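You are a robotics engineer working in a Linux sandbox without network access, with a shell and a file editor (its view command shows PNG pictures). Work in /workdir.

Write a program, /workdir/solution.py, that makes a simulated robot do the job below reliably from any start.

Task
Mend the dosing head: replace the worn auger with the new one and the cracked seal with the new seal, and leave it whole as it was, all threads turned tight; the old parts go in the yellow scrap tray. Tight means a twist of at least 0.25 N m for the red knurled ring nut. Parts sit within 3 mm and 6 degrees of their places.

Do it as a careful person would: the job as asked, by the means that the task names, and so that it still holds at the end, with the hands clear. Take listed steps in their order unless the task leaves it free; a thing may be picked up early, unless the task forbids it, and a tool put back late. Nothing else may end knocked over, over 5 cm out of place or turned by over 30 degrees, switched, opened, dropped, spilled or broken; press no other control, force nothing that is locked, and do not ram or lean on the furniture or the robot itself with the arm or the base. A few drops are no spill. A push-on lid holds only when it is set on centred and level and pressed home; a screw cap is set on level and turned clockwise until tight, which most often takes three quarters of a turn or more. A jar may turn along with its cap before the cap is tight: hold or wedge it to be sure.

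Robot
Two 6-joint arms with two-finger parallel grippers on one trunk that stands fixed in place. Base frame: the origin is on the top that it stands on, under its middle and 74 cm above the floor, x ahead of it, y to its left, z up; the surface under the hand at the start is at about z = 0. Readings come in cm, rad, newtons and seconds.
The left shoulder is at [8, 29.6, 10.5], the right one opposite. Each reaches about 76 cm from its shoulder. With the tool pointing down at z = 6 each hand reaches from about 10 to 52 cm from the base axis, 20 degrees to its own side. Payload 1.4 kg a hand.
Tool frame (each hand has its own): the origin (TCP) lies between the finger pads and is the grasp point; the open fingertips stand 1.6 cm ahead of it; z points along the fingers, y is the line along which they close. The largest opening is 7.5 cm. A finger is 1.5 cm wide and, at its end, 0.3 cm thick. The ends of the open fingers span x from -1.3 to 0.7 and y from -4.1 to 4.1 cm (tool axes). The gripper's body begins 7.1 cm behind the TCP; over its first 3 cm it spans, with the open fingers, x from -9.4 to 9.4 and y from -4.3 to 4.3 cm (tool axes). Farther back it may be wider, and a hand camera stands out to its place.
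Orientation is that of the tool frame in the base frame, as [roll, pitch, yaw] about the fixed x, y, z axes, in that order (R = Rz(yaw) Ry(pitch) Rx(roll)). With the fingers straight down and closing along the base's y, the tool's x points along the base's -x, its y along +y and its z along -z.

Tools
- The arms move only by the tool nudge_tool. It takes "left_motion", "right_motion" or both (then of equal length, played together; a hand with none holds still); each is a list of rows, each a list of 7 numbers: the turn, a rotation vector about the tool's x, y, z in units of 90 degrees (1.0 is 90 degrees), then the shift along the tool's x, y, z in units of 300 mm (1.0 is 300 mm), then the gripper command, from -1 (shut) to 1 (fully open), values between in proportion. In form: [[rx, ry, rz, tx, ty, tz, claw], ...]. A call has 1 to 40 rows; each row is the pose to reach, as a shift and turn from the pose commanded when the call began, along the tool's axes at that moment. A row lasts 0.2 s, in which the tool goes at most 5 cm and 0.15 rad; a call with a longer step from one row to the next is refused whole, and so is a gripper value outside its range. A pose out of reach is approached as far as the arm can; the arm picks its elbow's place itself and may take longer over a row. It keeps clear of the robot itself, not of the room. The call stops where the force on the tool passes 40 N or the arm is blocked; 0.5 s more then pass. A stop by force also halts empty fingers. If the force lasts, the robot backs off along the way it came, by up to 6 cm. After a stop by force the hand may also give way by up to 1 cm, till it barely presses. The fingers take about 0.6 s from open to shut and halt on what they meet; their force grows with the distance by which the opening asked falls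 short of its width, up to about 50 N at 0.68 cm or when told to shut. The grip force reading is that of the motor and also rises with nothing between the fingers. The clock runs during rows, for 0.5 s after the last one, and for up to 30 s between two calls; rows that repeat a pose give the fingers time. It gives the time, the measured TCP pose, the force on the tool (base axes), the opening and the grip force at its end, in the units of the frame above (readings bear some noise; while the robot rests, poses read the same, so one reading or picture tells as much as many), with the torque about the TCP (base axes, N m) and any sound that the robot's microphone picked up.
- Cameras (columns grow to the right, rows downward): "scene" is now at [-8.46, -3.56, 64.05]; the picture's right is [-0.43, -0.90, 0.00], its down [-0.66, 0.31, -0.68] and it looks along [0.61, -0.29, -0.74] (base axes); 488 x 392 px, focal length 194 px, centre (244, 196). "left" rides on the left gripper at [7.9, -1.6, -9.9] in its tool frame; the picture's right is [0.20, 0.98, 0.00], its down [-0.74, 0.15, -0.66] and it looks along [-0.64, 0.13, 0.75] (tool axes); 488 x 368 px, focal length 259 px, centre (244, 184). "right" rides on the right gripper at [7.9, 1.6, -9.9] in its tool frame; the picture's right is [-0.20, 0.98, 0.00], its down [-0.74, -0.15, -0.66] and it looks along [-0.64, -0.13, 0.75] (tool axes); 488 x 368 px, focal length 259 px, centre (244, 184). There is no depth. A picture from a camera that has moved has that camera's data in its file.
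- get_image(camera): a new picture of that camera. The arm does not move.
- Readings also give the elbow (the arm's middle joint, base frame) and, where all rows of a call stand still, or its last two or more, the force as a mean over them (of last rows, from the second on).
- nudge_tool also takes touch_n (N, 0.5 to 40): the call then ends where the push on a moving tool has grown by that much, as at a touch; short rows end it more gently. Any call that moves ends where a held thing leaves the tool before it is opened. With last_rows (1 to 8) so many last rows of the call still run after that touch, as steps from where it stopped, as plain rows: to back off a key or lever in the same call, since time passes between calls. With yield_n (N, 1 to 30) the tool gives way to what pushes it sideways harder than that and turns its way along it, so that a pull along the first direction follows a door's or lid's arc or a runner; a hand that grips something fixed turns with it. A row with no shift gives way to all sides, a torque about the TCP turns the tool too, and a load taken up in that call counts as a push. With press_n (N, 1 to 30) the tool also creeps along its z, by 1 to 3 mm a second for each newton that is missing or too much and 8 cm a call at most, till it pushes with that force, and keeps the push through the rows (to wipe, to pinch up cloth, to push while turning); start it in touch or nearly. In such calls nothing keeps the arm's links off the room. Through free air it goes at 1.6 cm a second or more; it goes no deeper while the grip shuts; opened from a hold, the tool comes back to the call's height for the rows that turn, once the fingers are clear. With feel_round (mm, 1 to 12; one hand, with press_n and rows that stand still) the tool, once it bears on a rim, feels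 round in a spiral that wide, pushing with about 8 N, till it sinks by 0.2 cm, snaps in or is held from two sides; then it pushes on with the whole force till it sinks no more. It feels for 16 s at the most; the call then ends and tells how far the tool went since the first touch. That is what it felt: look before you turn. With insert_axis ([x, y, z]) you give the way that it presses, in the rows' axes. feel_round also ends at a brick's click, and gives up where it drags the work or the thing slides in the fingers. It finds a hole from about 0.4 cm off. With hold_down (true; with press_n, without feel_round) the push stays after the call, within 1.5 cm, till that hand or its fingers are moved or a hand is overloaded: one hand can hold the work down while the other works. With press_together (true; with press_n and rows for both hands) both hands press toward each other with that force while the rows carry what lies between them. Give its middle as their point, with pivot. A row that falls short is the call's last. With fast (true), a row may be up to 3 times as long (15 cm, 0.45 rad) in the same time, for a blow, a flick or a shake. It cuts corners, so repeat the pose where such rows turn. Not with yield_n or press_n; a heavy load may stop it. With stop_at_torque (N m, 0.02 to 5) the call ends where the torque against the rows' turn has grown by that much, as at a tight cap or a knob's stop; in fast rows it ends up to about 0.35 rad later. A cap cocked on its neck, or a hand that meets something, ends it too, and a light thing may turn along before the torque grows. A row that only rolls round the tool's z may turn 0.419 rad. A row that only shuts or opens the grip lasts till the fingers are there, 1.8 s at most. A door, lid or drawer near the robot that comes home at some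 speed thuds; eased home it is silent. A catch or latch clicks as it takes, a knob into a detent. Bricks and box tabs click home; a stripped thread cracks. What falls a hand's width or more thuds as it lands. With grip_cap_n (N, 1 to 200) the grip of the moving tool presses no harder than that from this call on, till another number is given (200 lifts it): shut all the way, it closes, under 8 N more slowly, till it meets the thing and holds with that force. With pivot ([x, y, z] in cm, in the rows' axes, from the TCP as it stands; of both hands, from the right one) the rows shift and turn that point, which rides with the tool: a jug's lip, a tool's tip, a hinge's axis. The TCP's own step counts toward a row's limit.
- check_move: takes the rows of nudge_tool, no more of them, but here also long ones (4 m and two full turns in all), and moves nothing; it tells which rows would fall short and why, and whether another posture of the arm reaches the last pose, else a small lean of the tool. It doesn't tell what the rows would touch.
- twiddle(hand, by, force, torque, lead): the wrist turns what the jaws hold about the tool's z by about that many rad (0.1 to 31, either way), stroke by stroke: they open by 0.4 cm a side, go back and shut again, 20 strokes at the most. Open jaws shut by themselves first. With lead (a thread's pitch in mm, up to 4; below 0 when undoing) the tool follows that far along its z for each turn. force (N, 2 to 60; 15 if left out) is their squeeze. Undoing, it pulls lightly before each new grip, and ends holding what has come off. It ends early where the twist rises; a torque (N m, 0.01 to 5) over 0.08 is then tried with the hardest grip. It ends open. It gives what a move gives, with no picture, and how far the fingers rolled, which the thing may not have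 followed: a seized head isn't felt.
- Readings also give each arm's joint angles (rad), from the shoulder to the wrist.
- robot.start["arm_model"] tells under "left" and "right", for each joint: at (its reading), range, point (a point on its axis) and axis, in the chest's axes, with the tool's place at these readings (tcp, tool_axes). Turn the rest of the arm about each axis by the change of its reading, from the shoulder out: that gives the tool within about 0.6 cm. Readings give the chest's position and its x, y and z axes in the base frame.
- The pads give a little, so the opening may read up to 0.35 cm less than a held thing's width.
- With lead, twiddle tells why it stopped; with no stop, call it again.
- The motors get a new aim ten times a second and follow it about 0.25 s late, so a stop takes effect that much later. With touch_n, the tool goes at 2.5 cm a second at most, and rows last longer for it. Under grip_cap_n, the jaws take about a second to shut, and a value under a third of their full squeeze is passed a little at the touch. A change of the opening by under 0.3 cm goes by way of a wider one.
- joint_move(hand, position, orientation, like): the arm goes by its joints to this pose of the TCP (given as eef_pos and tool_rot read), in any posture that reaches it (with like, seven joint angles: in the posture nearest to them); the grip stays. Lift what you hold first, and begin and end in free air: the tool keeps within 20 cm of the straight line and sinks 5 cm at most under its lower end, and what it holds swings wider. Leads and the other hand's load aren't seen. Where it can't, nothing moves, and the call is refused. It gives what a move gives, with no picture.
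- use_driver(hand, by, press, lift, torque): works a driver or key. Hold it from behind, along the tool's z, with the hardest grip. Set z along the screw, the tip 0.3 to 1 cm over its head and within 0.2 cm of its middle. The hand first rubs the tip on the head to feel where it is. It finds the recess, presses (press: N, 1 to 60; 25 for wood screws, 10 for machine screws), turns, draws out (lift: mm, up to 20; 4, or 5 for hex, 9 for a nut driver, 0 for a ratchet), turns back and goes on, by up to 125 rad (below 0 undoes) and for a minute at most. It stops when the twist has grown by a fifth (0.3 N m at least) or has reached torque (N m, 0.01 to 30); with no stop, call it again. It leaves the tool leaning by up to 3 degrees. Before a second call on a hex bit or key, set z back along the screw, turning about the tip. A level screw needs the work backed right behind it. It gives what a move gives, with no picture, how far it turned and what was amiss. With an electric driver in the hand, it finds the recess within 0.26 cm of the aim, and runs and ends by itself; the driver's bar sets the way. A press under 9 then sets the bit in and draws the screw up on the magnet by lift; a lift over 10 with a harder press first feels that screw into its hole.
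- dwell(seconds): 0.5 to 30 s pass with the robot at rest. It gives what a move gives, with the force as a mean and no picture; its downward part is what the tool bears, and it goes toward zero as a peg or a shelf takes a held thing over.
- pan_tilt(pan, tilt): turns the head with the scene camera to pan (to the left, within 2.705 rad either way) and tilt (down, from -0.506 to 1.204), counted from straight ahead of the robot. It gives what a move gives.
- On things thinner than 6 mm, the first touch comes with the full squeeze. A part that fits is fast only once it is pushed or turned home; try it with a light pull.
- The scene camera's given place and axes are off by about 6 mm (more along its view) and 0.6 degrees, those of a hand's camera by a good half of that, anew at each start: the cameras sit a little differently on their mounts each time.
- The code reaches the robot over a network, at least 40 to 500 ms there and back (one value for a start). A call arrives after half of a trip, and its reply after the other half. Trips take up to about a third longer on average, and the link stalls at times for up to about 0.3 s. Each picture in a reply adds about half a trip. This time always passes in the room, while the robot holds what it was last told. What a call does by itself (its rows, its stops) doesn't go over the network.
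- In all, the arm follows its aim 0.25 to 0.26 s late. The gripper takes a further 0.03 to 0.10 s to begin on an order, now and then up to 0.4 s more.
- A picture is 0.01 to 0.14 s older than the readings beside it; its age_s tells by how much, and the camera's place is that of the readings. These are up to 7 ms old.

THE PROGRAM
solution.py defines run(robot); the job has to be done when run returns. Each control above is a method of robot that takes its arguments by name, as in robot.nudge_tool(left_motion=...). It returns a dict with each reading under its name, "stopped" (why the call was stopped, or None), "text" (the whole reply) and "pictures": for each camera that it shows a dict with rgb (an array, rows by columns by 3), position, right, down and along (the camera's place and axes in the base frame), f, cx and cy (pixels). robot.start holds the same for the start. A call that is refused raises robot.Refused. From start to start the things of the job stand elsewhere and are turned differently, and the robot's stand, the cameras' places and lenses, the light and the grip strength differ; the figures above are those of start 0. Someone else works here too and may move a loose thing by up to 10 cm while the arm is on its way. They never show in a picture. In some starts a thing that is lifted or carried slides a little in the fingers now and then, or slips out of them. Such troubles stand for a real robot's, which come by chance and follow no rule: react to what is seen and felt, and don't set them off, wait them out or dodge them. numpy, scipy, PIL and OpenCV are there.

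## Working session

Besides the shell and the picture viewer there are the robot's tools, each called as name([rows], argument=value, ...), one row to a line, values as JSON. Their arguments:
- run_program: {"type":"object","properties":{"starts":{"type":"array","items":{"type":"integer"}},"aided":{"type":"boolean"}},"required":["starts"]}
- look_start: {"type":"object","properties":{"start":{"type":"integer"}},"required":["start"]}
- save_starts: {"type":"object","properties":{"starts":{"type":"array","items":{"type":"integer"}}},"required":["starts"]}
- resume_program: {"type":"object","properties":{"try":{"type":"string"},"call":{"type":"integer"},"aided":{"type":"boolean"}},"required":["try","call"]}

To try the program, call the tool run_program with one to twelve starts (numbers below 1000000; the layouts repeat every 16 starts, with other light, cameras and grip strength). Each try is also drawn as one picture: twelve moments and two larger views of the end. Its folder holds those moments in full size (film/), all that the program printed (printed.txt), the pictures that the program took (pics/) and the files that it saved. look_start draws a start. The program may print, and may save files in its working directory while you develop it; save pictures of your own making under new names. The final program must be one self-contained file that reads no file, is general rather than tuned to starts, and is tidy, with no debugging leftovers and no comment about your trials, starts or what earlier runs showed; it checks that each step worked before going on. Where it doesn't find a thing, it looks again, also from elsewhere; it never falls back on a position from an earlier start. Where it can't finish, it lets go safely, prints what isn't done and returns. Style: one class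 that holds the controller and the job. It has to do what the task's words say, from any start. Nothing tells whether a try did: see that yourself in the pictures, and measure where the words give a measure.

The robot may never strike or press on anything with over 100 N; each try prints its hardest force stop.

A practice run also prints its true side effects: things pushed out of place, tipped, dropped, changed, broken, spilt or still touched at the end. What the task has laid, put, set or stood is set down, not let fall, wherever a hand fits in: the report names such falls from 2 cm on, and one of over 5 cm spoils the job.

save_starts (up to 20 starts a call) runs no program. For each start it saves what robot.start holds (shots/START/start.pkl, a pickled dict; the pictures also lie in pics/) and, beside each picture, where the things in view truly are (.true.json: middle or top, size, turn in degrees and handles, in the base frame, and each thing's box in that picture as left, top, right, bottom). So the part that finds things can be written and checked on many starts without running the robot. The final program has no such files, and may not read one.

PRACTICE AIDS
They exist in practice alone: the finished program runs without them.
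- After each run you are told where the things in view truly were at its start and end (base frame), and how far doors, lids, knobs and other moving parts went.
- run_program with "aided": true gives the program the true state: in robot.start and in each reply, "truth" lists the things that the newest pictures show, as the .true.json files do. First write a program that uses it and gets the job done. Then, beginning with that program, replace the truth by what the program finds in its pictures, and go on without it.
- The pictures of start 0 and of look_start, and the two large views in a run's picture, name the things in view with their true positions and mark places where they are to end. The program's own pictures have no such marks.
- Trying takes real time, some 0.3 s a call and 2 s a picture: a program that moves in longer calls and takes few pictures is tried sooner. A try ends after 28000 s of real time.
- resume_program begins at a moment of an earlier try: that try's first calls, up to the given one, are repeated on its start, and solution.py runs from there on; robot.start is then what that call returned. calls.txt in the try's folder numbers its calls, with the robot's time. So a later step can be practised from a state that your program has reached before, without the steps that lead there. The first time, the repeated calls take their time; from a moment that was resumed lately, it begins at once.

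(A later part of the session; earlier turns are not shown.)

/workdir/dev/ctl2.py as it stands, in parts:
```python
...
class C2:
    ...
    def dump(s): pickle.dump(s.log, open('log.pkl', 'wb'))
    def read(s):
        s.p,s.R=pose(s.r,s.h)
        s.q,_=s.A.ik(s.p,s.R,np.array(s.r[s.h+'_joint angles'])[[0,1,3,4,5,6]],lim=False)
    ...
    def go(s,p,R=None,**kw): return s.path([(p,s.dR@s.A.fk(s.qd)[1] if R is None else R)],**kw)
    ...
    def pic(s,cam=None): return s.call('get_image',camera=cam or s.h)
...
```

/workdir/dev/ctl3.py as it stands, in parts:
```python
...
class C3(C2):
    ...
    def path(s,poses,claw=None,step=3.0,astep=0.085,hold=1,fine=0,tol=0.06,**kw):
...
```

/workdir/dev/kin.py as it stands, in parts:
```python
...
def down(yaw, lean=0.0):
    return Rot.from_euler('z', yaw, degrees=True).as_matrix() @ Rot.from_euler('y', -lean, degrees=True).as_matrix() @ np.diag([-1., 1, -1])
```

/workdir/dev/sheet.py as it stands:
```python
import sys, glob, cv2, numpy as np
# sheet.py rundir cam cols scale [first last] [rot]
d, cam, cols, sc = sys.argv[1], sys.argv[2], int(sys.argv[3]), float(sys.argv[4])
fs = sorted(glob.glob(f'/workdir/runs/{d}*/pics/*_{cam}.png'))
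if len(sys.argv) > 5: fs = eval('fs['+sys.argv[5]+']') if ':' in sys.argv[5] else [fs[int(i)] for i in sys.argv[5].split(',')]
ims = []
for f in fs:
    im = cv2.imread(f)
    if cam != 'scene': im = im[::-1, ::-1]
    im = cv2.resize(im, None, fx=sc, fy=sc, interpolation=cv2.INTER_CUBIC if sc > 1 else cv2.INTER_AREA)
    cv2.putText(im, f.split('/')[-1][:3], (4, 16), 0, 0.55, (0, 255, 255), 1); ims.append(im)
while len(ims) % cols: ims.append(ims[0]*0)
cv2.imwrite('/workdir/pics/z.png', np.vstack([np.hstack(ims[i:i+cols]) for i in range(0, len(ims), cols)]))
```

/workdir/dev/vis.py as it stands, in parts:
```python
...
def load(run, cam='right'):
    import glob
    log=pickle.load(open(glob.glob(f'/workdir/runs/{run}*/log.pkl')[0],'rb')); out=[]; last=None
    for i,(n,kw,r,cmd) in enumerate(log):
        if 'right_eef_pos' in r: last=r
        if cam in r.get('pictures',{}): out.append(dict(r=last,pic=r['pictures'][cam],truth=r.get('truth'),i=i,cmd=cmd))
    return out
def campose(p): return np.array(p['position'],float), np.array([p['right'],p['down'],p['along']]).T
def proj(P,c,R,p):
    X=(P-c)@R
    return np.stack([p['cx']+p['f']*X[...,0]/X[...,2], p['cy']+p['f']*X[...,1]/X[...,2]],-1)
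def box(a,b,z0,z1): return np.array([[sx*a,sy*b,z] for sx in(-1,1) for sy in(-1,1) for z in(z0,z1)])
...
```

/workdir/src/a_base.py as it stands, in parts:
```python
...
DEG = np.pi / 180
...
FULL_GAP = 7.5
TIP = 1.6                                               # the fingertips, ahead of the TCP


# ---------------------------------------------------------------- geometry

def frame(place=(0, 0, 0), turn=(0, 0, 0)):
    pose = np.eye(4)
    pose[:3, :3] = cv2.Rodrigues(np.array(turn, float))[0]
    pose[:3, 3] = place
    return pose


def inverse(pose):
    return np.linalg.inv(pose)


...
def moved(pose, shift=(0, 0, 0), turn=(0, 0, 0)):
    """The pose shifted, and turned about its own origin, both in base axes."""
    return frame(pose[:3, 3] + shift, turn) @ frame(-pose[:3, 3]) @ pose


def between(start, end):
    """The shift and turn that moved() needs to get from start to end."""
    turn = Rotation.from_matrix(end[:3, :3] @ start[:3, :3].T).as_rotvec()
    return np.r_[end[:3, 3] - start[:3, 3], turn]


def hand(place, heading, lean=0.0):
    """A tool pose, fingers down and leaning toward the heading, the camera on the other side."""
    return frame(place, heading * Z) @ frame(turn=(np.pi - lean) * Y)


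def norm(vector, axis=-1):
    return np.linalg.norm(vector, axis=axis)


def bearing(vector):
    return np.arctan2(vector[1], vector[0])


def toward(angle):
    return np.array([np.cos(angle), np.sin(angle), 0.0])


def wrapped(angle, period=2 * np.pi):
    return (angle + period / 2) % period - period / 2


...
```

View /workdir/pics/z1.png

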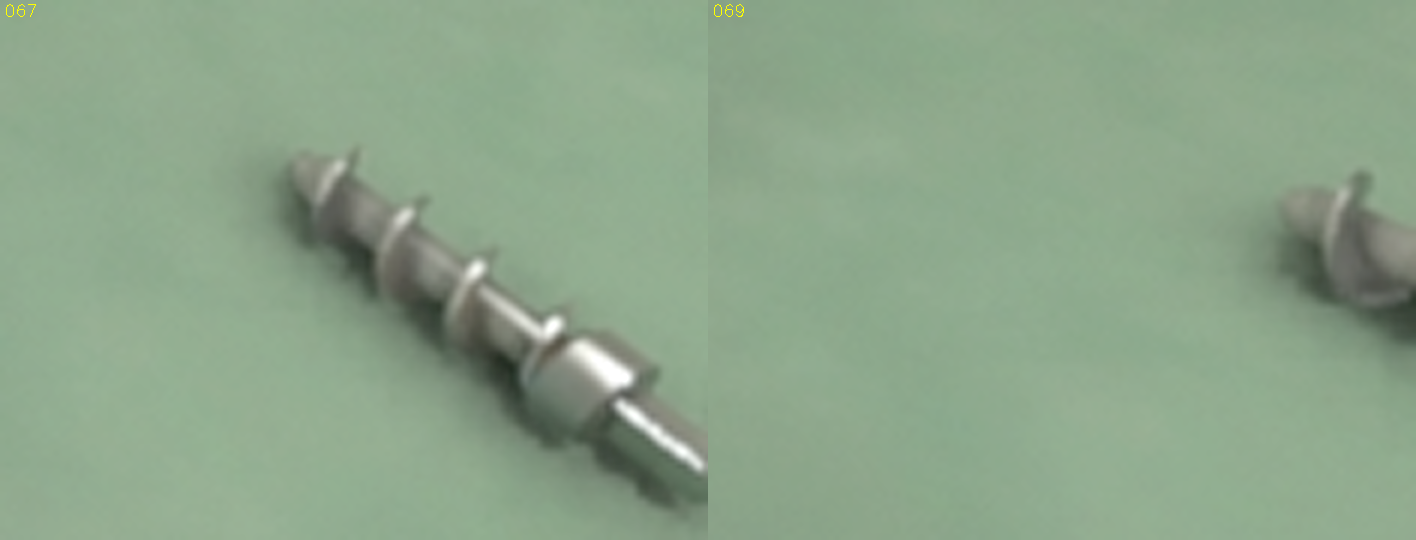

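```bash
cd /workdir; cat > src/b_pic.py <<'E'

# ---------------------------------------------------------------- pictures

def camera_pose(picture):
    pose = frame(picture["position"])
    axes = np.array([picture["right"], picture["down"], picture["along"]]).T
    pose[:3, :3] = Rotation.from_matrix(axes).as_matrix()
    return pose


def project(view, points):
    seen = put(inverse(view.pose), points)
    return view.centre + view.focal * seen[..., :2] / np.maximum(seen[..., 2:], 0.01)


def on_level(view, pixels, height):
    """Where the lines of sight through these pixels meet the level plane at that height."""
    flat = (np.asarray(pixels, float) - view.centre) / view.focal
    rays = np.concatenate([flat, np.ones_like(flat[..., :1])], -1) @ view.pose[:3, :3].T
    eye = view.pose[:3, 3]
    return eye + rays * (height - eye[2]) / np.minimum(rays[..., 2:], -1e-3)


def sample(image, pixels):
    """The image's values at a rows by columns array of pixel places, 0 outside it."""
    pixels = np.clip(pixels - 0.5, -9, 9999).astype(np.float32)
    return cv2.remap(image.astype(np.float32), pixels[..., 0], pixels[..., 1], cv2.INTER_LINEAR)


def tints(rgb):
    """How much redder and bluer than green each pixel is, whatever its brightness."""
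    level = np.log(cv2.GaussianBlur(rgb, (0, 0), 0.7) + 6)
    return level[..., 0] - level[..., 1], level[..., 2] - level[..., 1]


def colours(red, blue):
    """Masks of the materials, from tints counted from the table's own."""
    table = (abs(red) < 0.1) & (abs(blue) < 0.16)
    plate = (blue > 0.25) & (blue - red > 0.3)
    return {
        "table": table,
        "plate": plate,
        "ground": table | plate,
        "blue": (blue > 0.64) & (red < -0.2),
        "red": (red > 0.95) & (blue > -0.6),
        "yellow": (blue < -1.15) & (red > 0.2) & (red < 0.8),
        "brass": (blue < -0.45) & (red > 0.1) & (red < 0.7),
        "tan": (blue < -0.17) & (blue > -0.6) & (red > 0.2) & (red < 0.55),
        "rust": (blue < -0.2) & (red > 0.5) & (red < 1.1),
        "steel": (red > 0.11) & (red < 0.4) & (blue > -0.1) & (blue < 0.3),
    }


def silhouette(view, bodies, pose, fine=1):
    """A mask of these convex bodies, with so many points to a pixel each way."""
    mask = np.zeros(np.array(view.rgb.shape[:2]) * fine, np.uint8)
    for corners in bodies:
        pixels = np.clip(project(view, put(pose, corners)), -3000, 3000) * fine - 0.5
        cv2.fillConvexPoly(mask, cv2.convexHull(np.int32(pixels * 16)), 1, shift=4)
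    return mask


def outline(view, bodies, pose, spacing=2.0):
    """Points (in the part's frame) and outward normals along the outline of convex bodies."""
    points, normals = [], []
    for corners in bodies:
        pixels = np.clip(project(view, put(pose, corners)), -3000, 3000)
        first = cv2.convexHull(pixels.astype(np.float32), returnPoints=False)[:, 0]
        second = np.roll(first, -1)
        sides = pixels[second] - pixels[first]
        lengths = norm(sides) + 1e-9
        places = np.arange(spacing / 2, lengths.sum(), spacing)
        side = np.searchsorted(lengths.cumsum(), places)
        rest = ((lengths.cumsum()[side] - places) / lengths[side])[:, None]
        points.append(corners[first[side]] * rest + corners[second[side]] * (1 - rest))
        normals.append(sides[side, ::-1] * [1, -1] / lengths[side, None])
    points, normals = np.vstack(points), np.vstack(normals)
    if len(bodies) > 1 and len(points):
        beyond = project(view, put(pose, points))[:, None] + normals[:, None] * [[0.8], [2.5]]
        outer = sample(silhouette(view, bodies, pose, 3), beyond * 3).max(1) < 0.5
        points, normals = points[outer], normals[outer]
    return points, normals


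def edges_near(view, inside, outside, pixels, normals, reach):
    """Along each normal, the place where the inside mask gives way to the outside mask."""
    steps = np.arange(-reach - 4, reach + 4.01, 0.5)
    lines = pixels[:, None] + normals[:, None] * steps[None, :, None]
    inner, outer, rgb = sample(inside, lines), sample(outside, lines), sample(view.rgb, lines)
    score = np.stack([inner[:, k - 6:k - 2].mean(1) * outer[:, k + 3:k + 7].mean(1)
                      - 0.15 * abs(inner[:, k] - 0.5) - 0.01 * abs(steps[k])
                      for k in range(8, len(steps) - 8)], 1)
    best = score.argmax(1) + 8
    ramp = rgb[np.arange(len(best))[:, None], best[:, None] + np.arange(-6, 7)]
    beyond = ramp[:, -2:].mean(1, keepdims=True)
    contrast = ramp[:, :2].mean(1, keepdims=True) - beyond
    share = ((ramp - beyond) * contrast).sum(2) / ((contrast ** 2).sum(2) + 1e-6)
    offset = steps[best] + (np.clip(share[:, 2:-2], -0.2, 1.2).sum(1) - 4.5) * 0.5
    return pixels + normals * offset[:, None], score.max(1) > 0.55


def fit(view, shapes, start, freedom, reaches=(6, 3, 2, 2)):
    """Move a part from its start pose till its outline lies on the picture's edges.

    shapes lists (convex bodies, mask inside, mask outside). The columns of freedom are the
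    shifts and turns that the part may take, each as large as the doubt about it.
    """
    amounts = np.zeros(freedom.shape[1])
    pose = start
    for reach in reaches:
        matches, count = [], 0
        for bodies, inside, outside in shapes:
            points, normals = outline(view, bodies, pose)
            if len(points) == 0:
                return SimpleNamespace(pose=start, points=0, share=0.0)
            pixels = project(view, put(pose, points))
            edges, found = edges_near(view, inside, outside, pixels, normals, reach)
            matches.append((points[found], normals[found], edges[found]))
            count += len(points)
        points, normals, edges = (np.vstack(column) for column in zip(*matches))
        for _ in range(4):
            world = put(pose, points)
            miss = ((project(view, world) - edges) * normals).sum(1)
            seen = put(inverse(view.pose), world)
            slope = np.c_[normals, -(normals * seen[:, :2]).sum(1) / seen[:, 2]]
            slope = (slope * view.focal / seen[:, 2:]) @ view.pose[:3, :3].T
            slope = np.c_[slope, np.cross(world - pose[:3, 3], slope)] @ freedom
            weighted = slope.T / (1 + (miss / max(0.5, reach / 4)) ** 2)
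            certainty = weighted @ slope + np.eye(len(amounts))
            amounts = amounts - np.linalg.solve(certainty, weighted @ miss + amounts)
            pose = moved(start, *np.split(freedom @ amounts, 2))
    good = int((abs(miss) < 0.8).sum())
    doubt = freedom @ np.linalg.solve(certainty, freedom.T)
    return SimpleNamespace(pose=pose, points=good, share=good / count, doubt=doubt)


def freedoms(shift, turn=(0, 0, 0), axes=np.eye(3)):
    """The freedom for fit(), from doubts along and about these axes."""
    return np.kron(np.eye(2), axes) @ np.diag(np.r_[np.ones(3) * shift, np.ones(3) * turn])


def fingertip(views, guess):
    """The pixel of the fingertip near the guess; it is the same in all these views."""
    half, fine = 30, 6
    u, v = guess.astype(int)
    patch = np.median([view.rgb[v - half:v + half, u - half:u + half].max(2) for view in views], 0)
    limit = np.percentile(patch, [4, 60]).mean()
    dark = cv2.resize(patch, None, fx=fine, fy=fine, interpolation=cv2.INTER_CUBIC) < limit
    labels = cv2.connectedComponents(dark.astype(np.uint8))[1]
    rows, columns = np.nonzero(labels == np.bincount(labels[-1], minlength=2)[1:].argmax() + 1)
    end = rows < rows.min() + 2 * fine
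    return np.array([u - half + (columns[end].mean() + 0.5) / fine, v - half + rows.min() / fine])

E
cat > src/c_arm.py <<'E'

class Mender:
    """The right arm's controller, its sight and the job."""

    def __init__(self, robot):
        self.robot = robot
        model = robot.start["arm_model"]["right"]
        chest = np.array(robot.start["chest position"])
        self.model_joints = np.array(model["at"])[JOINTS]
        self.ranges = np.array(model["range"])[JOINTS]
        self.pivots = np.array(model["point"])[JOINTS] + chest
        self.axes = np.array(model["axis"])[JOINTS]
        self.axes /= norm(self.axes)[:, None]
        self.model_tool = frame(np.array(model["tcp"]) + chest,
                                Rotation.from_matrix(np.transpose(model["tool_axes"])).as_rotvec())
        self.base = self.pivots[0] * [1, 1, 0]
        self.zero = np.zeros(6)         # true joint angles less their readings
        self.lead = np.zeros(6)         # commanded joint angles less the true ones
        self.claw = 1.0
        self.note(robot.start)
        self.given_mount = inverse(self.pose) @ camera_pose(robot.start["pictures"]["right"])
        self.mount = self.given_mount   # the hand camera in the tool frame
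        self.table_tint = {}
        self.views = []
        self.head = None
        self.held = None                # the part in the fingers, and its pose in the tool frame
        self.posts = {}                 # upright things to keep clear of: place, radius, height

    # ------------------------------------------------------------ kinematics

    def chain(self, joints):
        """The tool's pose, and a point and the direction of each joint's axis."""
        pose, pivots, axes = np.eye(4), [], []
        for pivot, axis, angle in zip(self.pivots, self.axes, joints - self.model_joints):
            pivots.append(put(pose, pivot))
            axes.append(pose[:3, :3] @ axis)
            link = frame(turn=axis * angle)
            link[:3, 3] = pivot - link[:3, :3] @ pivot
            pose = pose @ link
        return pose @ self.model_tool, np.array(pivots), np.array(axes)

    def forward(self, joints):
        return self.chain(joints)[0]

    def jacobian(self, joints, point=(0, 0, 0)):
        pose, pivots, axes = self.chain(joints)
        return pose, np.vstack([np.cross(axes, put(pose, point) - pivots).T, axes.T])

    def solve(self, pose, joints):
        """The joint angles for a pose that lie nearest to those given, or None."""
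        weights = np.array([1, 1, 1, 20, 20, 20])
        for _ in range(40):
            reached, slope = self.jacobian(joints)
            miss, slope = between(reached, pose) * weights, slope * weights[:, None]
            if norm(miss) < 2e-3:
                return joints
            step = np.linalg.solve(slope.T @ slope + 0.5 * np.eye(6), slope.T @ miss)
            joints = joints + step * min(1, 0.4 / abs(step).max())
        return None

    def posture(self, pose, margin=0.05):
        """The joint angles for a pose, or None if the arm cannot take it."""
        seed = np.array([self.heading(pose[:3, 3]), 0.1, 1.8, 1.1, np.pi / 2, 0])
        joints = self.solve(pose, seed)
        if joints is None or norm((put(pose @ self.mount, [0, 0, 0]) - self.base)[:2]) < 10:
            return None
        joints[5] = wrapped(joints[5])
        low, high = self.ranges.T + self.zero
        return joints if ((joints > low + margin) & (joints < high - margin)).all() else None

    def heading(self, place):
        return bearing(place - self.base)

    # ------------------------------------------------------------ motion

    def note(self, reply):
        self.reply = reply
        self.gap = reply["right_finger_gap"]
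        self.force = np.array(reply.get("right_mean force", reply["right_wrist_force"]))
        turn = Rotation.from_euler("xyz", reply["right_tool_rot"]).as_rotvec()
        self.note_pose(frame(reply["right_eef_pos"], turn))

    def note_pose(self, read):
        self.joints = self.solve(read, np.array(self.reply["right_joint angles"])[JOINTS]) + self.zero
        self.pose = self.forward(self.joints)

    def play(self, aims, **options):
        """Command these joint angles in turn. Returns False if the arm was stopped."""
        last, steps = self.joints + self.lead, []
        for aim in aims:
            change = between(self.forward(last), self.forward(aim))
            widest = 0.39 if abs(aim - last)[:5].max() < 1e-9 else 0.14
            count = int(max(norm(change[:3]) / 4.5, norm(change[3:]) / widest)) + 1
            steps.extend(np.linspace(last, aim, count + 1)[1:])
            last = aim
        for first in range(0, len(steps), 40):
            origin, rows = inverse(self.forward(self.joints + self.lead - self.zero)), []
            for aim in steps[first:first + 40]:
                row = between(np.eye(4), origin @ self.forward(aim - self.zero))
                rows.append([*(row[3:] / (np.pi / 2)), *(row[:3] / 30), self.claw])
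            self.note(self.robot.nudge_tool(right_motion=rows, **options))
            if self.reply["stopped"] or any("out of reach" in key for key in self.reply):
                self.lead = np.zeros(6)
                return False
            self.lead = aim - self.joints
        return True

    def track(self, way, push=None, **options):
        """Go through these joint angles, each joint led by its friction lag.

        push is a force (N) and a point of the tool: the joints are wound up by as much more as
        it takes to bear on that point with that force.
        """
        lead, run, last, aims = np.clip(self.lead, -PLAY, PLAY), np.zeros(6), self.joints, []
        for index, joints in enumerate(way):
            step, last = joints - last, joints
            run = np.where(run * step > 0, run + step, step)
            lead = np.where(abs(run) > 0.002, PLAY * np.sign(run), lead)
            aims.append(joints + lead)
            if push is not None:
                torque = self.jacobian(joints, push[1])[1][:3].T @ push[0] / 100
                aims[-1] += torque / STIFFNESS * min(1, (index + 1) / 3)
        done = self.play(aims + aims[-1:], **options)
        if done and push is None and abs(self.lead).max() < 0.07:
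            self.lead = np.where(abs(run) > 0.02, PLAY * np.sign(run), np.clip(self.lead, -PLAY, PLAY))
        return done

    @staticmethod
    def paces(change, step):
        """The shares of a move at which its rows lie; a brisk one is eased to its end."""
        rows = max(norm(change[:3]) / step, norm(change[3:]) / 0.09, 0.01)
        if rows < 0.7 or step < 1:
            return np.linspace(0, 1, int(rows) + 2)[1:]
        return np.r_[np.linspace(0, rows - 0.6, int(rows - 0.6) + 2)[1:], rows - 0.15, rows] / rows

    def through(self, poses, **options):
        way = [self.joints]
        for pose in poses:
            way.append(self.solve(pose, way[-1]))
            if way[-1] is None:
                raise RuntimeError("a pose is out of reach")
        return self.track(way[1:], **options)

    def line(self, goal, step=2.5, **options):
        """Move the tool straight to the goal, by step (cm) a row."""
        change = between(self.pose, goal)
        return self.through([moved(self.pose, *np.split(change * share, 2))
                             for share in self.paces(change, step)], **options)

    def settle(self, goal, within=0.07, tries=3):
        """Take up what is left to the goal, turning back as few joints as will do."""
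        weights = np.array([1, 1, 1, 5, 5, 5])
        for _ in range(tries):
            miss = between(self.pose, goal) * weights
            if norm(miss[:3]) < within and norm(miss[3:]) < max(within, 0.07):
                return
            slope = self.jacobian(self.joints)[1] * weights[:, None]
            lead, choices = np.clip(self.lead, -PLAY, PLAY), []
            for used in np.array(list(itertools.product((0, 1), repeat=6)))[1:]:
                part = slope * used
                step = np.linalg.solve(part.T @ part + 2 * np.eye(6), part.T @ miss)
                slack = used * (PLAY - np.sign(step) * lead)
                risk = (0.15 * slack + 0.001 * used) * norm(slope, 0)
                cost = norm(slope @ step - miss) ** 2 + norm(risk) ** 2
                choices.append((cost, step + 0.85 * np.sign(step) * slack))
            before = self.joints
            self.play([before + lead + min(choices, key=lambda choice: choice[0])[1]] * 2)
            shift = self.joints - before
            self.lead = np.where(abs(shift) > 0.003, PLAY * np.sign(shift), np.clip(self.lead, -PLAY, PLAY))

    def grip(self, gap, force=200):
        """Set the fingers to this opening; 0 shuts them on what lies between, with that force."""
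        self.claw = float(np.clip(2 * gap / FULL_GAP - 1, -1, 1))
        self.play([self.joints + self.lead] * 2, grip_cap_n=force)

    def hand_points(self, gap=FULL_GAP):
        """Points on the fingers, the gripper's body and the camera, in the tool frame."""
        fingers = [(x * width, y * (gap / 2 + out * thick), z)
                   for width, thick, z in FINGER_SECTIONS
                   for x in (-1, 0, 1) for y in (-1, 1) for out in (0, 1)]
        body = [(x, y, -7.1) for x in (-3.5, 0, 3.5) for y in (-6, -3, 0, 3, 6)]
        return np.vstack([fingers, body, box(2.2, 2.5, -11.5, -8) + [8.3, 1.6, 0]])

    def raised(self, pose, height):
        """A posture with the TCP over the pose at that height, leaning outward as needed."""
        across = np.cross(toward(self.heading(pose[:3, 3])), Z)
        for lean in np.arange(0, 61, 5) * DEG:
            joints = self.posture(moved(pose, Z * max(0, height - pose[2, 3]), across * lean))
            if joints is not None:
                return joints
        return None

    def crossing(self, start, end):
        change = between(self.forward(start), self.forward(end))
        change[3:] = Z * max(norm(change[3:]), 0.7 * abs(end - start).max())
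        return [start + (end - start) * share for share in self.paces(change, 3.0)]

    def travel(self, goal):
        """Go to a pose in free air: up, across no higher than is safe, and down."""
        end = self.posture(goal, 0.03)
        if end is None:
            raise RuntimeError("a pose is out of reach")
        points = self.hand_points(self.gap)
        if self.held:
            points = np.vstack([points, put(self.held.pose, self.held.hull)])
        for height in np.arange(min(self.pose[2, 3], goal[2, 3]), 30, 1.5):
            ends = [self.raised(self.pose, height), self.raised(goal, height)]
            if ends[0] is None or ends[1] is None:
                continue
            across = self.crossing(*ends)
            swept = np.vstack([put(self.forward(joints), points) for joints in ends + across])
            if self.is_clear(swept):
                way = self.crossing(self.joints, ends[0]) + across + self.crossing(ends[1], end)
                way = [b for a, b in zip([self.joints] + way, way) if abs(b - a).max() > 1e-3]
                if not self.track(way + [end]):
                    raise RuntimeError(f"the arm was stopped on its way: {self.reply['stopped']}")
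                return
        raise RuntimeError("there is no clear way for the hand")

    def is_clear(self, points, floor=4.5, margin=1.3):
        return points[:, 2].min() > floor and not any(
            ((norm(points[:, :2] - place[:2]) < radius + margin) & (points[:, 2] < height + margin)).any()
            for place, radius, height in self.posts.values())
E
python3 - <<'E'
import sys; sys.path.insert(0,'/workdir/dev')
from vis import *
st=pickle.load(open('/workdir/shots/7/start.pkl','rb')); A=Arm(st,'right'); print(A.rng, A.at)
# finger geometry from picture 079 (upright px)
p,R=pose(st,'right'); c,Rc=campose(st['pictures']['right']); cm=R.T@(c-p); Rm=R.T@Rc
def ray(u,v): return Rm@np.array([(488-u-244)/259,(368-v-184)/259,1])
tipL=np.array([0.75,3.9,1.58]); tipR=np.array([0.75,-3.9,1.58])
from scipy.optimize import least_squares
pr=lambda X,c: np.array([488,368])-proj(X,c,Rm,dict(cx=244,cy=184,f=259))
c=least_squares(lambda c: np.r_[pr(tipL,c)-[161,236],pr(tipR,c)-[310,210]],cm).x; print(c,cm)
for n,(u,v),y in [('R inner far base',(289,68),-3.75),('R inner far mid',(297,150),-3.75),('R inner far tip',(303,198),-3.75),('R inner near base',(372,55),-3.75),('R near mid',(330,160),-3.75),('L inner near base',(92,95),3.75)]:
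    d=ray(u,v); print(n,c+d*(y-c[1])/d[1])
for n,(u,v),x in [('L outer',(8,100),3.0),('L knee',(140,207),1.0),('R outer',(415,70),3.0)]:
    d=ray(u,v); print(n,c+d*(x-c[0])/d[0])
E
```

```text
[[-2.58  3.02]
 [-1.54  2.06]
 [ 0.03  3.05]
 [-1.54  1.54]
 [ 0.03  3.11]
 [-2.06  2.06]] [0.01 0.44 1.29 1.42 1.56 0.02]
[ 7.93  1.19 -9.78] [ 7.92  1.63 -9.91]
R inner far base [-4.53 -3.75 -3.68]
R inner far mid [-1.83 -3.75 -0.46]
R inner far tip [ 0.02 -3.75  1.43]
R inner near base [ 1.44 -3.75 -6.74]
R near mid [ 1.19 -3.75 -2.53]
L inner near base [ 1.24  3.75 -6.3 ]
L outer [ 3.    4.46 -7.29]
L knee [ 1.    4.07 -1.25]
R outer [ 3.   -3.82 -7.03]
```

```bash
cd /workdir; cat > solution.py <<'E'
import sys; sys.path.insert(0, '/workdir/dev')
from ctl3 import *
def run(robot):
    c = C3(robot); l=C3(robot,h='left')
    try:
        l.go([26,24,16],ori(-10,10)); l.go([27,17,14],ori(-80,38))
        c.go([30,-32,19],ori(0,15)); c.go([22,-15,19],ori(45,15)); c.go([26,1,15],ori(10,0)); c.pic('left'); c.pic('scene')
        c.go([26,1,15],ori(100,0)); c.pic('left')
        c.grip(-0.5); c.pic('left')
        c.go([26,1,15],ori(145,0)); c.pic('left')
    finally:
        c.dump()
E
```

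```text
(no output)
```

run_program(starts=[7])

```text
start 7: the program crashed; ended at 13 s after 4 calls; force stops 0; side effects: none; picture: runs/016_start7/film.png
truly, at the start (base frame, cm): new seal middle [44.6, -15.1, 0.4], turned 55.0 degrees; dosing tube middle [33.6, -20.2, 10.4], turned -45.0 degrees; new auger middle [39.9, -42.6, 1.0], turned 118.0 degrees; red knurled ring nut middle [33.6, -20.2, 6.1], turned -45.0 degrees; yellow scrap tray top [18.7, -4.6, 0.4], turned -45.0 degrees; nail brush middle [38.9, 29.0, 1.7], turned -53.0 degrees; auger holder middle [49.5, -28.3, 1.3], turned -45.0 degrees; torch middle [26.2, 38.9, 2.2], turned -31.0 degrees; leaflet middle [54.9, -2.8, 13.3], turned -44.0 degrees; yellow scrap tray middle [18.7, -4.6, 1.8], turned -45.0 degrees
truly, at the end (base frame, cm): new seal middle [44.6, -15.1, 0.4], turned 55.0 degrees; dosing tube middle [33.6, -20.2, 10.4], turned -45.0 degrees; new auger middle [39.9, -42.6, 1.0], turned 118.0 degrees; red knurled ring nut middle [33.6, -20.2, 6.1], turned -45.0 degrees; yellow scrap tray top [18.7, -4.6, 0.4], turned -45.0 degrees; yellow scrap tray middle [18.7, -4.6, 1.8], turned -45.0 degrees; nail brush middle [38.9, 29.0, 1.7], turned -53.0 degrees; torch middle [26.2, 38.9, 2.2], turned -31.0 degrees; leaflet middle [54.9, -2.8, 13.3], turned -44.0 degrees; auger holder middle [49.5, -28.3, 1.3], turned -45.0 degrees
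Traceback (most recent call last):
  File "solution.py", line 7, in run
    c.go([30,-32,19],ori(0,15)); c.go([22,-15,19],ori(45,15)); c.go([26,1,15],ori(10,0)); c.pic('left'); c.pic('scene')
                                                               ~~~~^^^^^^^^^^^^^^^^^^^^^
  File "/workdir/dev/ctl2.py", line 59, in go
    def go(s,p,R=None,**kw): return s.path([(p,s.dR@s.A.fk(s.qd)[1] if R is None else R)],**kw)
                                    ~~~~~~^^^^^^^^^^^^^^^^^^^^^^^^^^^^^^^^^^^^^^^^^^^^^^^^^^^^^
  File "/workdir/dev/ctl3.py", line 30, in path
    if err>0.05: raise RuntimeError(f'unreachable {p} {qn}')
                 ^^^^^^^^^^^^^^^^^^^^^^^^^^^^^^^^^^^^^^^^^^^
RuntimeError: unreachable [26.  1. 15.] [0.92 0.52 1.06 1.54 1.57 0.73]
```

```bash
cd /workdir; python3 dev/sheet.py 016 left 2 1.6 1:5
```

```text
Traceback (most recent call last):
  File "/workdir/dev/sheet.py", line 13, in <module>
    cv2.imwrite('/workdir/pics/z.png', np.vstack([np.hstack(ims[i:i+cols]) for i in range(0, len(ims), cols)]))
                                       ~~~~~~~~~^^^^^^^^^^^^^^^^^^^^^^^^^^^^^^^^^^^^^^^^^^^^^^^^^^^^^^^^^^^^^^
ValueError: need at least one array to concatenate
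```

View /workdir/pics/z.png

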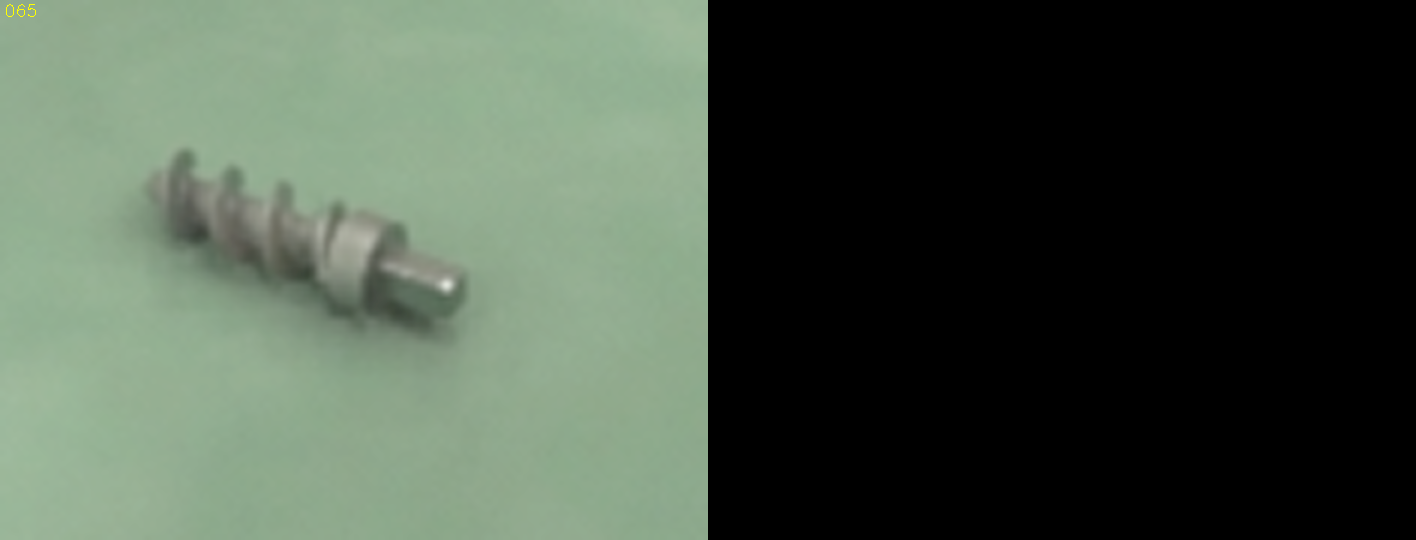

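```bash
cd /workdir; sed -i 's/c.go(\[26,1,15\],ori(10,0)); c.pic/c.go([25,-3,16],ori(50,15)); c.go([26,1,11],ori(10,0)); c.pic/; s/\[26,1,15\]/[26,1,11]/g; s/\[27,17,14\]/[27,15,9]/' solution.py; cat solution.py
```

```text
import sys; sys.path.insert(0, '/workdir/dev')
from ctl3 import *
def run(robot):
    c = C3(robot); l=C3(robot,h='left')
    try:
        l.go([26,24,16],ori(-10,10)); l.go([27,15,9],ori(-80,38))
        c.go([30,-32,19],ori(0,15)); c.go([22,-15,19],ori(45,15)); c.go([25,-3,16],ori(50,15)); c.go([26,1,11],ori(10,0)); c.pic('left'); c.pic('scene')
        c.go([26,1,11],ori(100,0)); c.pic('left')
        c.grip(-0.5); c.pic('left')
        c.go([26,1,11],ori(145,0)); c.pic('left')
    finally:
        c.dump()
```

run_program(starts=[7], aided=true)

```text
start 7: the program ran to its end; ended at 31 s after 14 calls; force stops 0; side effects: none; picture: runs/017_start7/film.png
truly, at the start (base frame, cm): new seal middle [44.6, -15.1, 0.4], turned 55.0 degrees; dosing tube middle [33.6, -20.2, 10.4], turned -45.0 degrees; new auger middle [39.9, -42.6, 1.0], turned 118.0 degrees; red knurled ring nut middle [33.6, -20.2, 6.1], turned -45.0 degrees; yellow scrap tray top [18.7, -4.6, 0.4], turned -45.0 degrees; nail brush middle [38.9, 29.0, 1.7], turned -53.0 degrees; auger holder middle [49.5, -28.3, 1.3], turned -45.0 degrees; torch middle [26.2, 38.9, 2.2], turned -31.0 degrees; leaflet middle [54.9, -2.8, 13.3], turned -44.0 degrees; yellow scrap tray middle [18.7, -4.6, 1.8], turned -45.0 degrees
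truly, at the end (base frame, cm): new seal middle [44.6, -15.1, 0.4], turned 55.0 degrees; dosing tube middle [33.6, -20.2, 10.4], turned -45.0 degrees; red knurled ring nut middle [33.6, -20.2, 6.1], turned -45.0 degrees; yellow scrap tray top [18.7, -4.6, 0.4], turned -45.0 degrees; yellow scrap tray middle [18.7, -4.6, 1.8], turned -45.0 degrees; nail brush middle [38.9, 29.0, 1.7], turned -53.0 degrees; torch middle [26.2, 38.9, 2.2], turned -31.0 degrees; leaflet middle [54.9, -2.8, 13.3], turned -44.0 degrees; auger holder middle [49.5, -28.3, 1.3], turned -45.0 degrees
```

```bash
cd /workdir; python3 dev/sheet.py 017 left 2 1.6 1:5
```

```text
(no output)
```

View /workdir/pics/z.png

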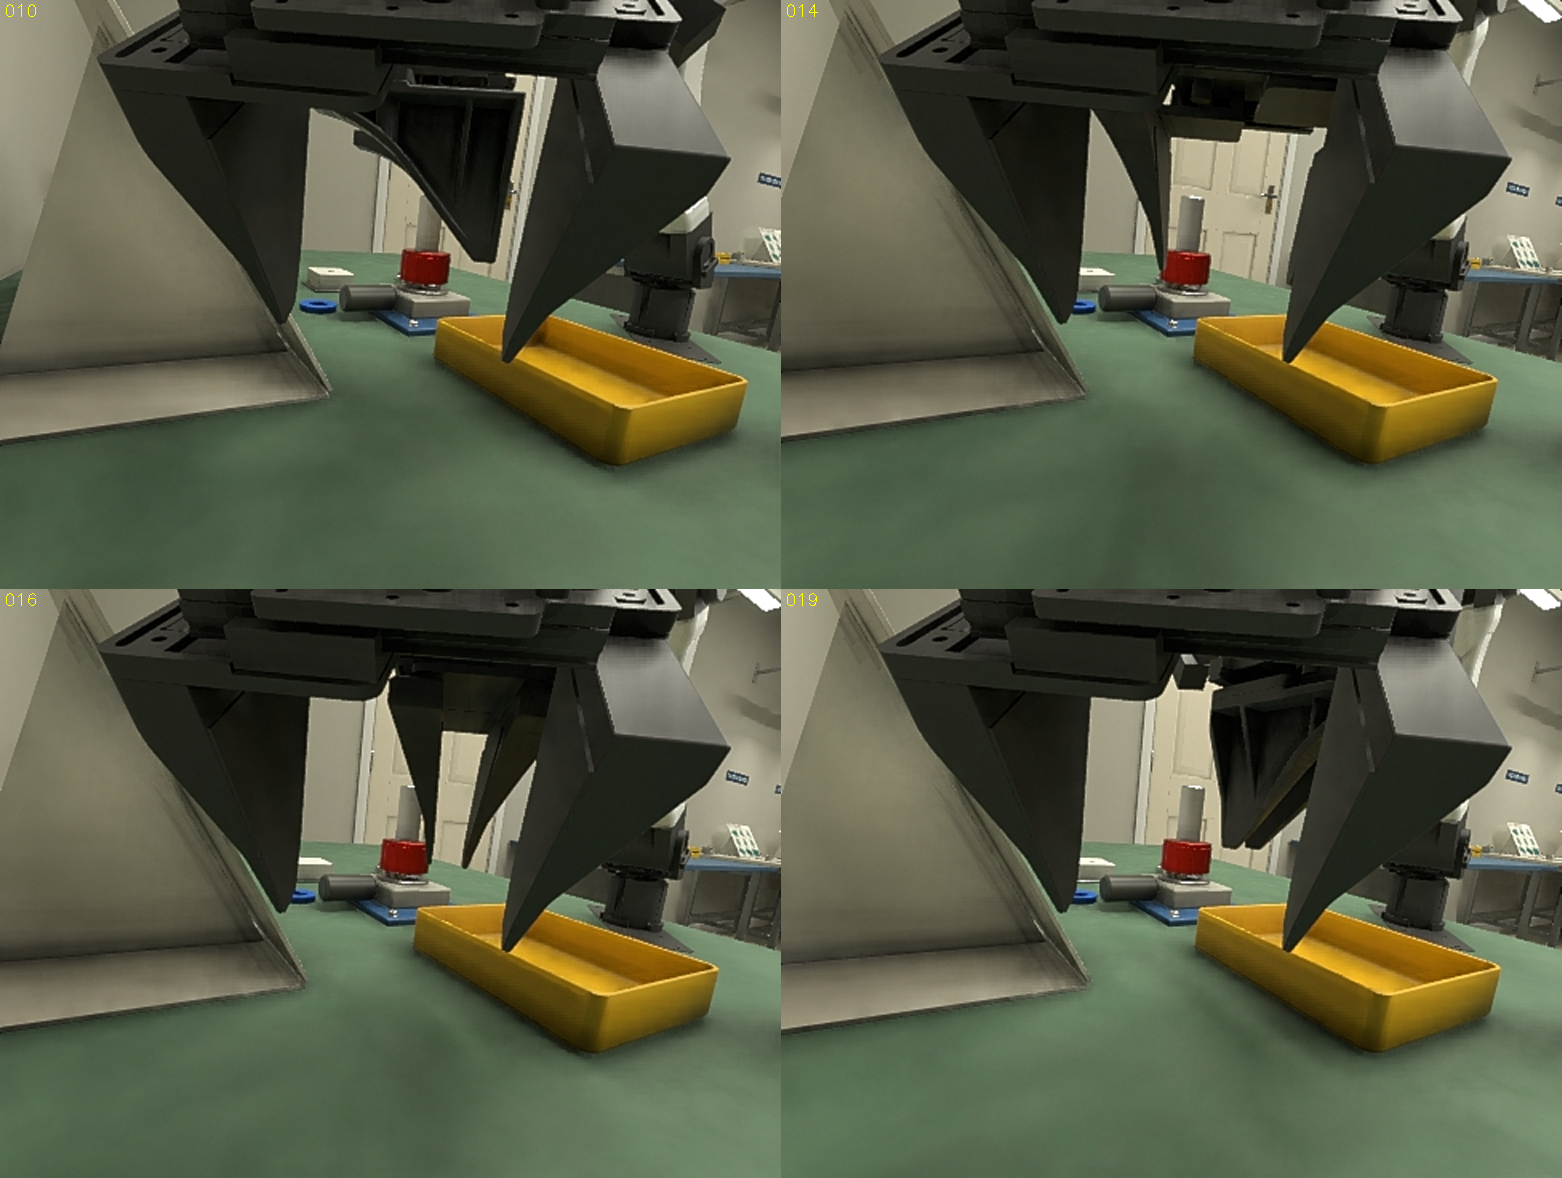

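```bash
cd /workdir; python3 - <<'E'
import sys; sys.path.insert(0,'/workdir/dev')
from vis import *
V=load('017','left')
def bp(v,pts,axis,val):
    c,Rc=campose(v['pic']); p,R=pose(v['r'],'right'); c=R.T@(c-p); Rc=R.T@Rc; out=[]
    for u,w in pts:
        d=Rc@np.array([(488-u/1.6-244)/259,(368-w/1.6-184)/259,1]); out.append(c+d*(val-c[axis])/d[axis])
    return np.array(out)
P=bp(V[1],[(494,261),(472,261),(455,238),(430,198),(405,165),(380,138),(350,119),(312,108),(524,96),(505,180)],1,3.85); print(P-P[0]+[0.75,0,1.6])
P=bp(V[3],[(432-0,866-589),(427,835-589),(415,790-589),(390,705-589),(440,705-589)],0,-1); print(P-P[0])
E
```

```text
[[ 0.75  0.    1.6 ]
 [-0.36  0.    1.76]
 [-1.43  0.    0.7 ]
 [-3.02  0.   -1.16]
 [-4.55  0.   -2.64]
 [-6.02  0.   -3.82]
 [-7.7   0.   -4.59]
 [-9.79  0.   -4.93]
 [ 0.76  0.   -6.46]
 [ 0.57  0.   -2.49]]
[[ 0.    0.    0.  ]
 [ 0.   -0.58 -1.74]
 [ 0.   -1.66 -4.15]
 [ 0.   -3.75 -8.51]
 [ 0.   -1.01 -8.84]]
```

```bash
cd /workdir; cat >> src/a_base.py <<'E'
E
python3 - <<'E'
import re
s=open('/workdir/src/a_base.py').read()
s=s.replace("TIP = 1.6                                               # the fingertips, ahead of the TCP\n","""TIP = 1.6                                               # the fingertips, ahead of the TCP
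# A finger's cross-sections: far edge, near edge, thickness and place along the tool's z
FINGER = [(-0.5, 0.75, 0.3, 1.6), (-1.4, 0.8, 0.4, 0.5), (-3, 0.9, 0.7, -1.3),
          (-6, 1.1, 1.4, -4), (-9.4, 1.3, 2.2, -5.3)]
""")
open('/workdir/src/a_base.py','w').write(s)
s=open('/workdir/src/c_arm.py').read()
a=s.index("        fingers = [(x * width"); b=s.index("    def raised")
s=s[:a]+'''        fingers = [(x, side * (gap / 2 + out), z) for far, near, thick, z in FINGER
                   for x in np.linspace(far, near, 3) for side in (-1, 1) for out in (0, thick)]
        body = [(x, y, -7.1) for x in (-3.5, 0, 3.5) for y in (-5, -2.5, 0, 2.5, 5)]
        return np.vstack([fingers, body, box(2, 2.2, -11.5, -9) + [8.3, 1.6, 0]])

'''+s[b:]
open('/workdir/src/c_arm.py','w').write(s)
E
cat > dev/build.sh <<'E'
cat /workdir/src/[a-z]_*.py > /workdir/dev/job.py
E
sh dev/build.sh; cd dev; python3 - <<'E'
from job import *
import pickle
np.set_printoptions(precision=2,suppress=True)
m=Mender(SimpleNamespace(start=pickle.load(open('../shots/7/start.pkl','rb'))))
for H in ([33.6,-20.2,13],[40.7,-27.2,13]):
  for lean in (55,62):
    for d in (-65,-45,-20,0,20,45,65):
        P=hand(H,m.heading(np.array(H))+d*DEG,lean*DEG); q=m.posture(P); print(H,lean,d,q, None if q is None else m.chain(q)[1][[2,3,5]].ravel())
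print('pick')
for r in (22,26,30,35,40):
    print(r,[ (d, m.posture(hand([6+r,-30,2],d*DEG,-31*DEG)) is not None) for d in (0,30,45,60,75,90,105,120)])
E
```

```text
[33.6, -20.2, 13] 55 -65 [ 0.73 -0.04  1.98  1.13  2.53  1.49] [  6.79 -29.29  36.88  25.43 -12.63  33.53  27.84 -14.35  24.11]
[33.6, -20.2, 13] 55 -45 [ 0.69 -0.31  2.24  0.66  2.41  0.89] [  1.37 -33.84  35.65  20.64 -17.87  32.49  26.19 -16.67  24.11]
[33.6, -20.2, 13] 55 -20 [ 0.54 -0.54  2.44  0.36  2.01  0.34] [ -3.96 -35.97  33.12  17.59 -23.06  30.84  25.39 -20.13  24.11]
[33.6, -20.2, 13] 55 0 [ 0.34 -0.61  2.49  0.3   1.57  0.  ] [ -6.28 -34.37  32.2   17.43 -25.94  30.38  25.87 -22.94  24.11]
[33.6, -20.2, 13] 55 20 [ 0.14 -0.54  2.44  0.36  1.13 -0.34] [ -5.49 -31.66  33.12  19.38 -28.08  30.83  27.27 -25.42  24.11]
[33.6, -20.2, 13] 55 45 [-0.01 -0.31  2.24  0.66  0.73 -0.89] [ -0.01 -29.95  35.65  25.02 -30.18  32.48  30.07 -27.61  24.11]
[33.6, -20.2, 13] 55 65 [-0.05 -0.04  1.98  1.13  0.61 -1.49] [  7.06 -30.05  36.88  32.04 -31.22  33.52  32.82 -28.37  24.11]
[33.6, -20.2, 13] 62 -65 [ 0.79 -0.    2.01  1.16  2.65  1.59] [  7.34 -28.65  36.89  24.84 -11.12  32.1   26.94 -13.43  23.03]
[33.6, -20.2, 13] 62 -45 [ 0.75 -0.34  2.33  0.55  2.54  0.88] [  1.08 -34.63  35.4   19.16 -17.64  30.8   25.02 -16.12  23.03]
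[33.6, -20.2, 13] 62 -20 [ 0.58 -0.62  2.56  0.2   2.09  0.31] [ -5.08 -37.33  32.02  15.78 -23.54  28.68  24.1  -20.12  23.03]
[33.6, -20.2, 13] 62 0 [ 0.34 -0.7   2.61  0.15  1.57  0.  ] [ -8.09 -35.01  30.73  15.55 -26.61  28.16  24.65 -23.38  23.03]
[33.6, -20.2, 13] 62 20 [ 0.1  -0.62  2.56  0.2   1.06 -0.31] [ -7.21 -31.31  32.03  17.67 -28.85  28.68  26.27 -26.25  23.03]
[33.6, -20.2, 13] 62 45 [-0.07 -0.34  2.33  0.55  0.61 -0.88] [ -0.73 -29.52  35.4   24.01 -31.29  30.79  29.52 -28.78  23.03]
[33.6, -20.2, 13] 62 65 [-0.1  -0.    2.01  1.16  0.49 -1.59] [  7.9  -30.2   36.89  32.53 -32.77  32.08  32.7  -29.66  23.03]
[40.7, -27.2, 13] 55 -65 [0.4  0.14 1.8  1.04 2.52 1.37] [ 11.1  -27.83  36.65  34.12 -18.02  33.45  36.65 -20.06  24.12]
[40.7, -27.2, 13] 55 -45 [ 0.36 -0.11  2.1   0.55  2.37  0.81] [  5.13 -30.34  36.73  28.33 -21.5   32.24  34.45 -21.88  24.11]
[40.7, -27.2, 13] 55 -20 [ 0.24 -0.3   2.31  0.24  1.98  0.31] [  0.32 -31.36  35.7   24.38 -25.6   30.76  32.79 -25.02  24.11]
[40.7, -27.2, 13] 55 0 [ 0.08 -0.35  2.36  0.18  1.57  0.  ] [ -1.07 -30.58  35.28  23.6  -28.58  30.38  32.52 -27.86  24.11]
[40.7, -27.2, 13] 55 20 [-0.07 -0.3   2.31  0.24  1.16 -0.31] [  0.18 -29.57  35.7   24.85 -31.4   30.76  33.24 -30.62  24.11]
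[40.7, -27.2, 13] 55 45 [-0.2  -0.11  2.1   0.55  0.77 -0.81] [  5.09 -29.82  36.73  29.41 -34.81  32.23  35.38 -33.45  24.11]
[40.7, -27.2, 13] 55 65 [-0.24  0.13  1.8   1.04  0.62 -1.37] [ 11.39 -31.33  36.65  35.68 -37.32  33.44  37.84 -34.89  24.12]
[40.7, -27.2, 13] 62 -65 [0.45 0.15 1.84 1.02 2.65 1.43] [ 11.31 -27.43  36.6   33.64 -16.63  32.04  36.01 -18.94  23.03]
[40.7, -27.2, 13] 62 -45 [ 0.41 -0.14  2.2   0.39  2.49  0.77] [  4.38 -30.71  36.62  26.78 -20.91  30.41  33.47 -21.04  23.03]
[40.7, -27.2, 13] 62 -20 [ 0.27 -0.36  2.44  0.05  2.04  0.27] [ -1.02 -31.92  35.21  22.46 -25.51  28.58  31.54 -24.68  23.03]
[40.7, -27.2, 13] 62 0 [ 0.08 -0.42  2.49 -0.01  1.57  0.  ] [ -2.7  -30.71  34.61  21.61 -28.74  28.16  31.23 -27.96  23.03]
[40.7, -27.2, 13] 62 20 [-0.11 -0.36  2.44  0.05  1.1  -0.27] [ -1.23 -29.24  35.21  22.97 -31.8   28.58  32.06 -31.16  23.03]
[40.7, -27.2, 13] 62 45 [-0.25 -0.14  2.2   0.39  0.65 -0.77] [  4.29 -29.56  36.62  27.97 -35.64  30.4   34.54 -34.43  23.03]
[40.7, -27.2, 13] 62 65 [-0.29  0.15  1.84  1.02  0.49 -1.43] [ 11.65 -31.68  36.6   35.43 -38.76  32.03  37.39 -36.1   23.03]
pick
22 [(0, True), (30, True), (45, True), (60, True), (75, True), (90, True), (105, True), (120, True)]
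26 [(0, True), (30, True), (45, True), (60, True), (75, True), (90, True), (105, True), (120, True)]
30 [(0, False), (30, False), (45, True), (60, True), (75, True), (90, True), (105, True), (120, True)]
35 [(0, False), (30, False), (45, False), (60, True), (75, True), (90, True), (105, True), (120, True)]
40 [(0, False), (30, False), (45, False), (60, False), (75, True), (90, True), (105, True), (120, True)]
```

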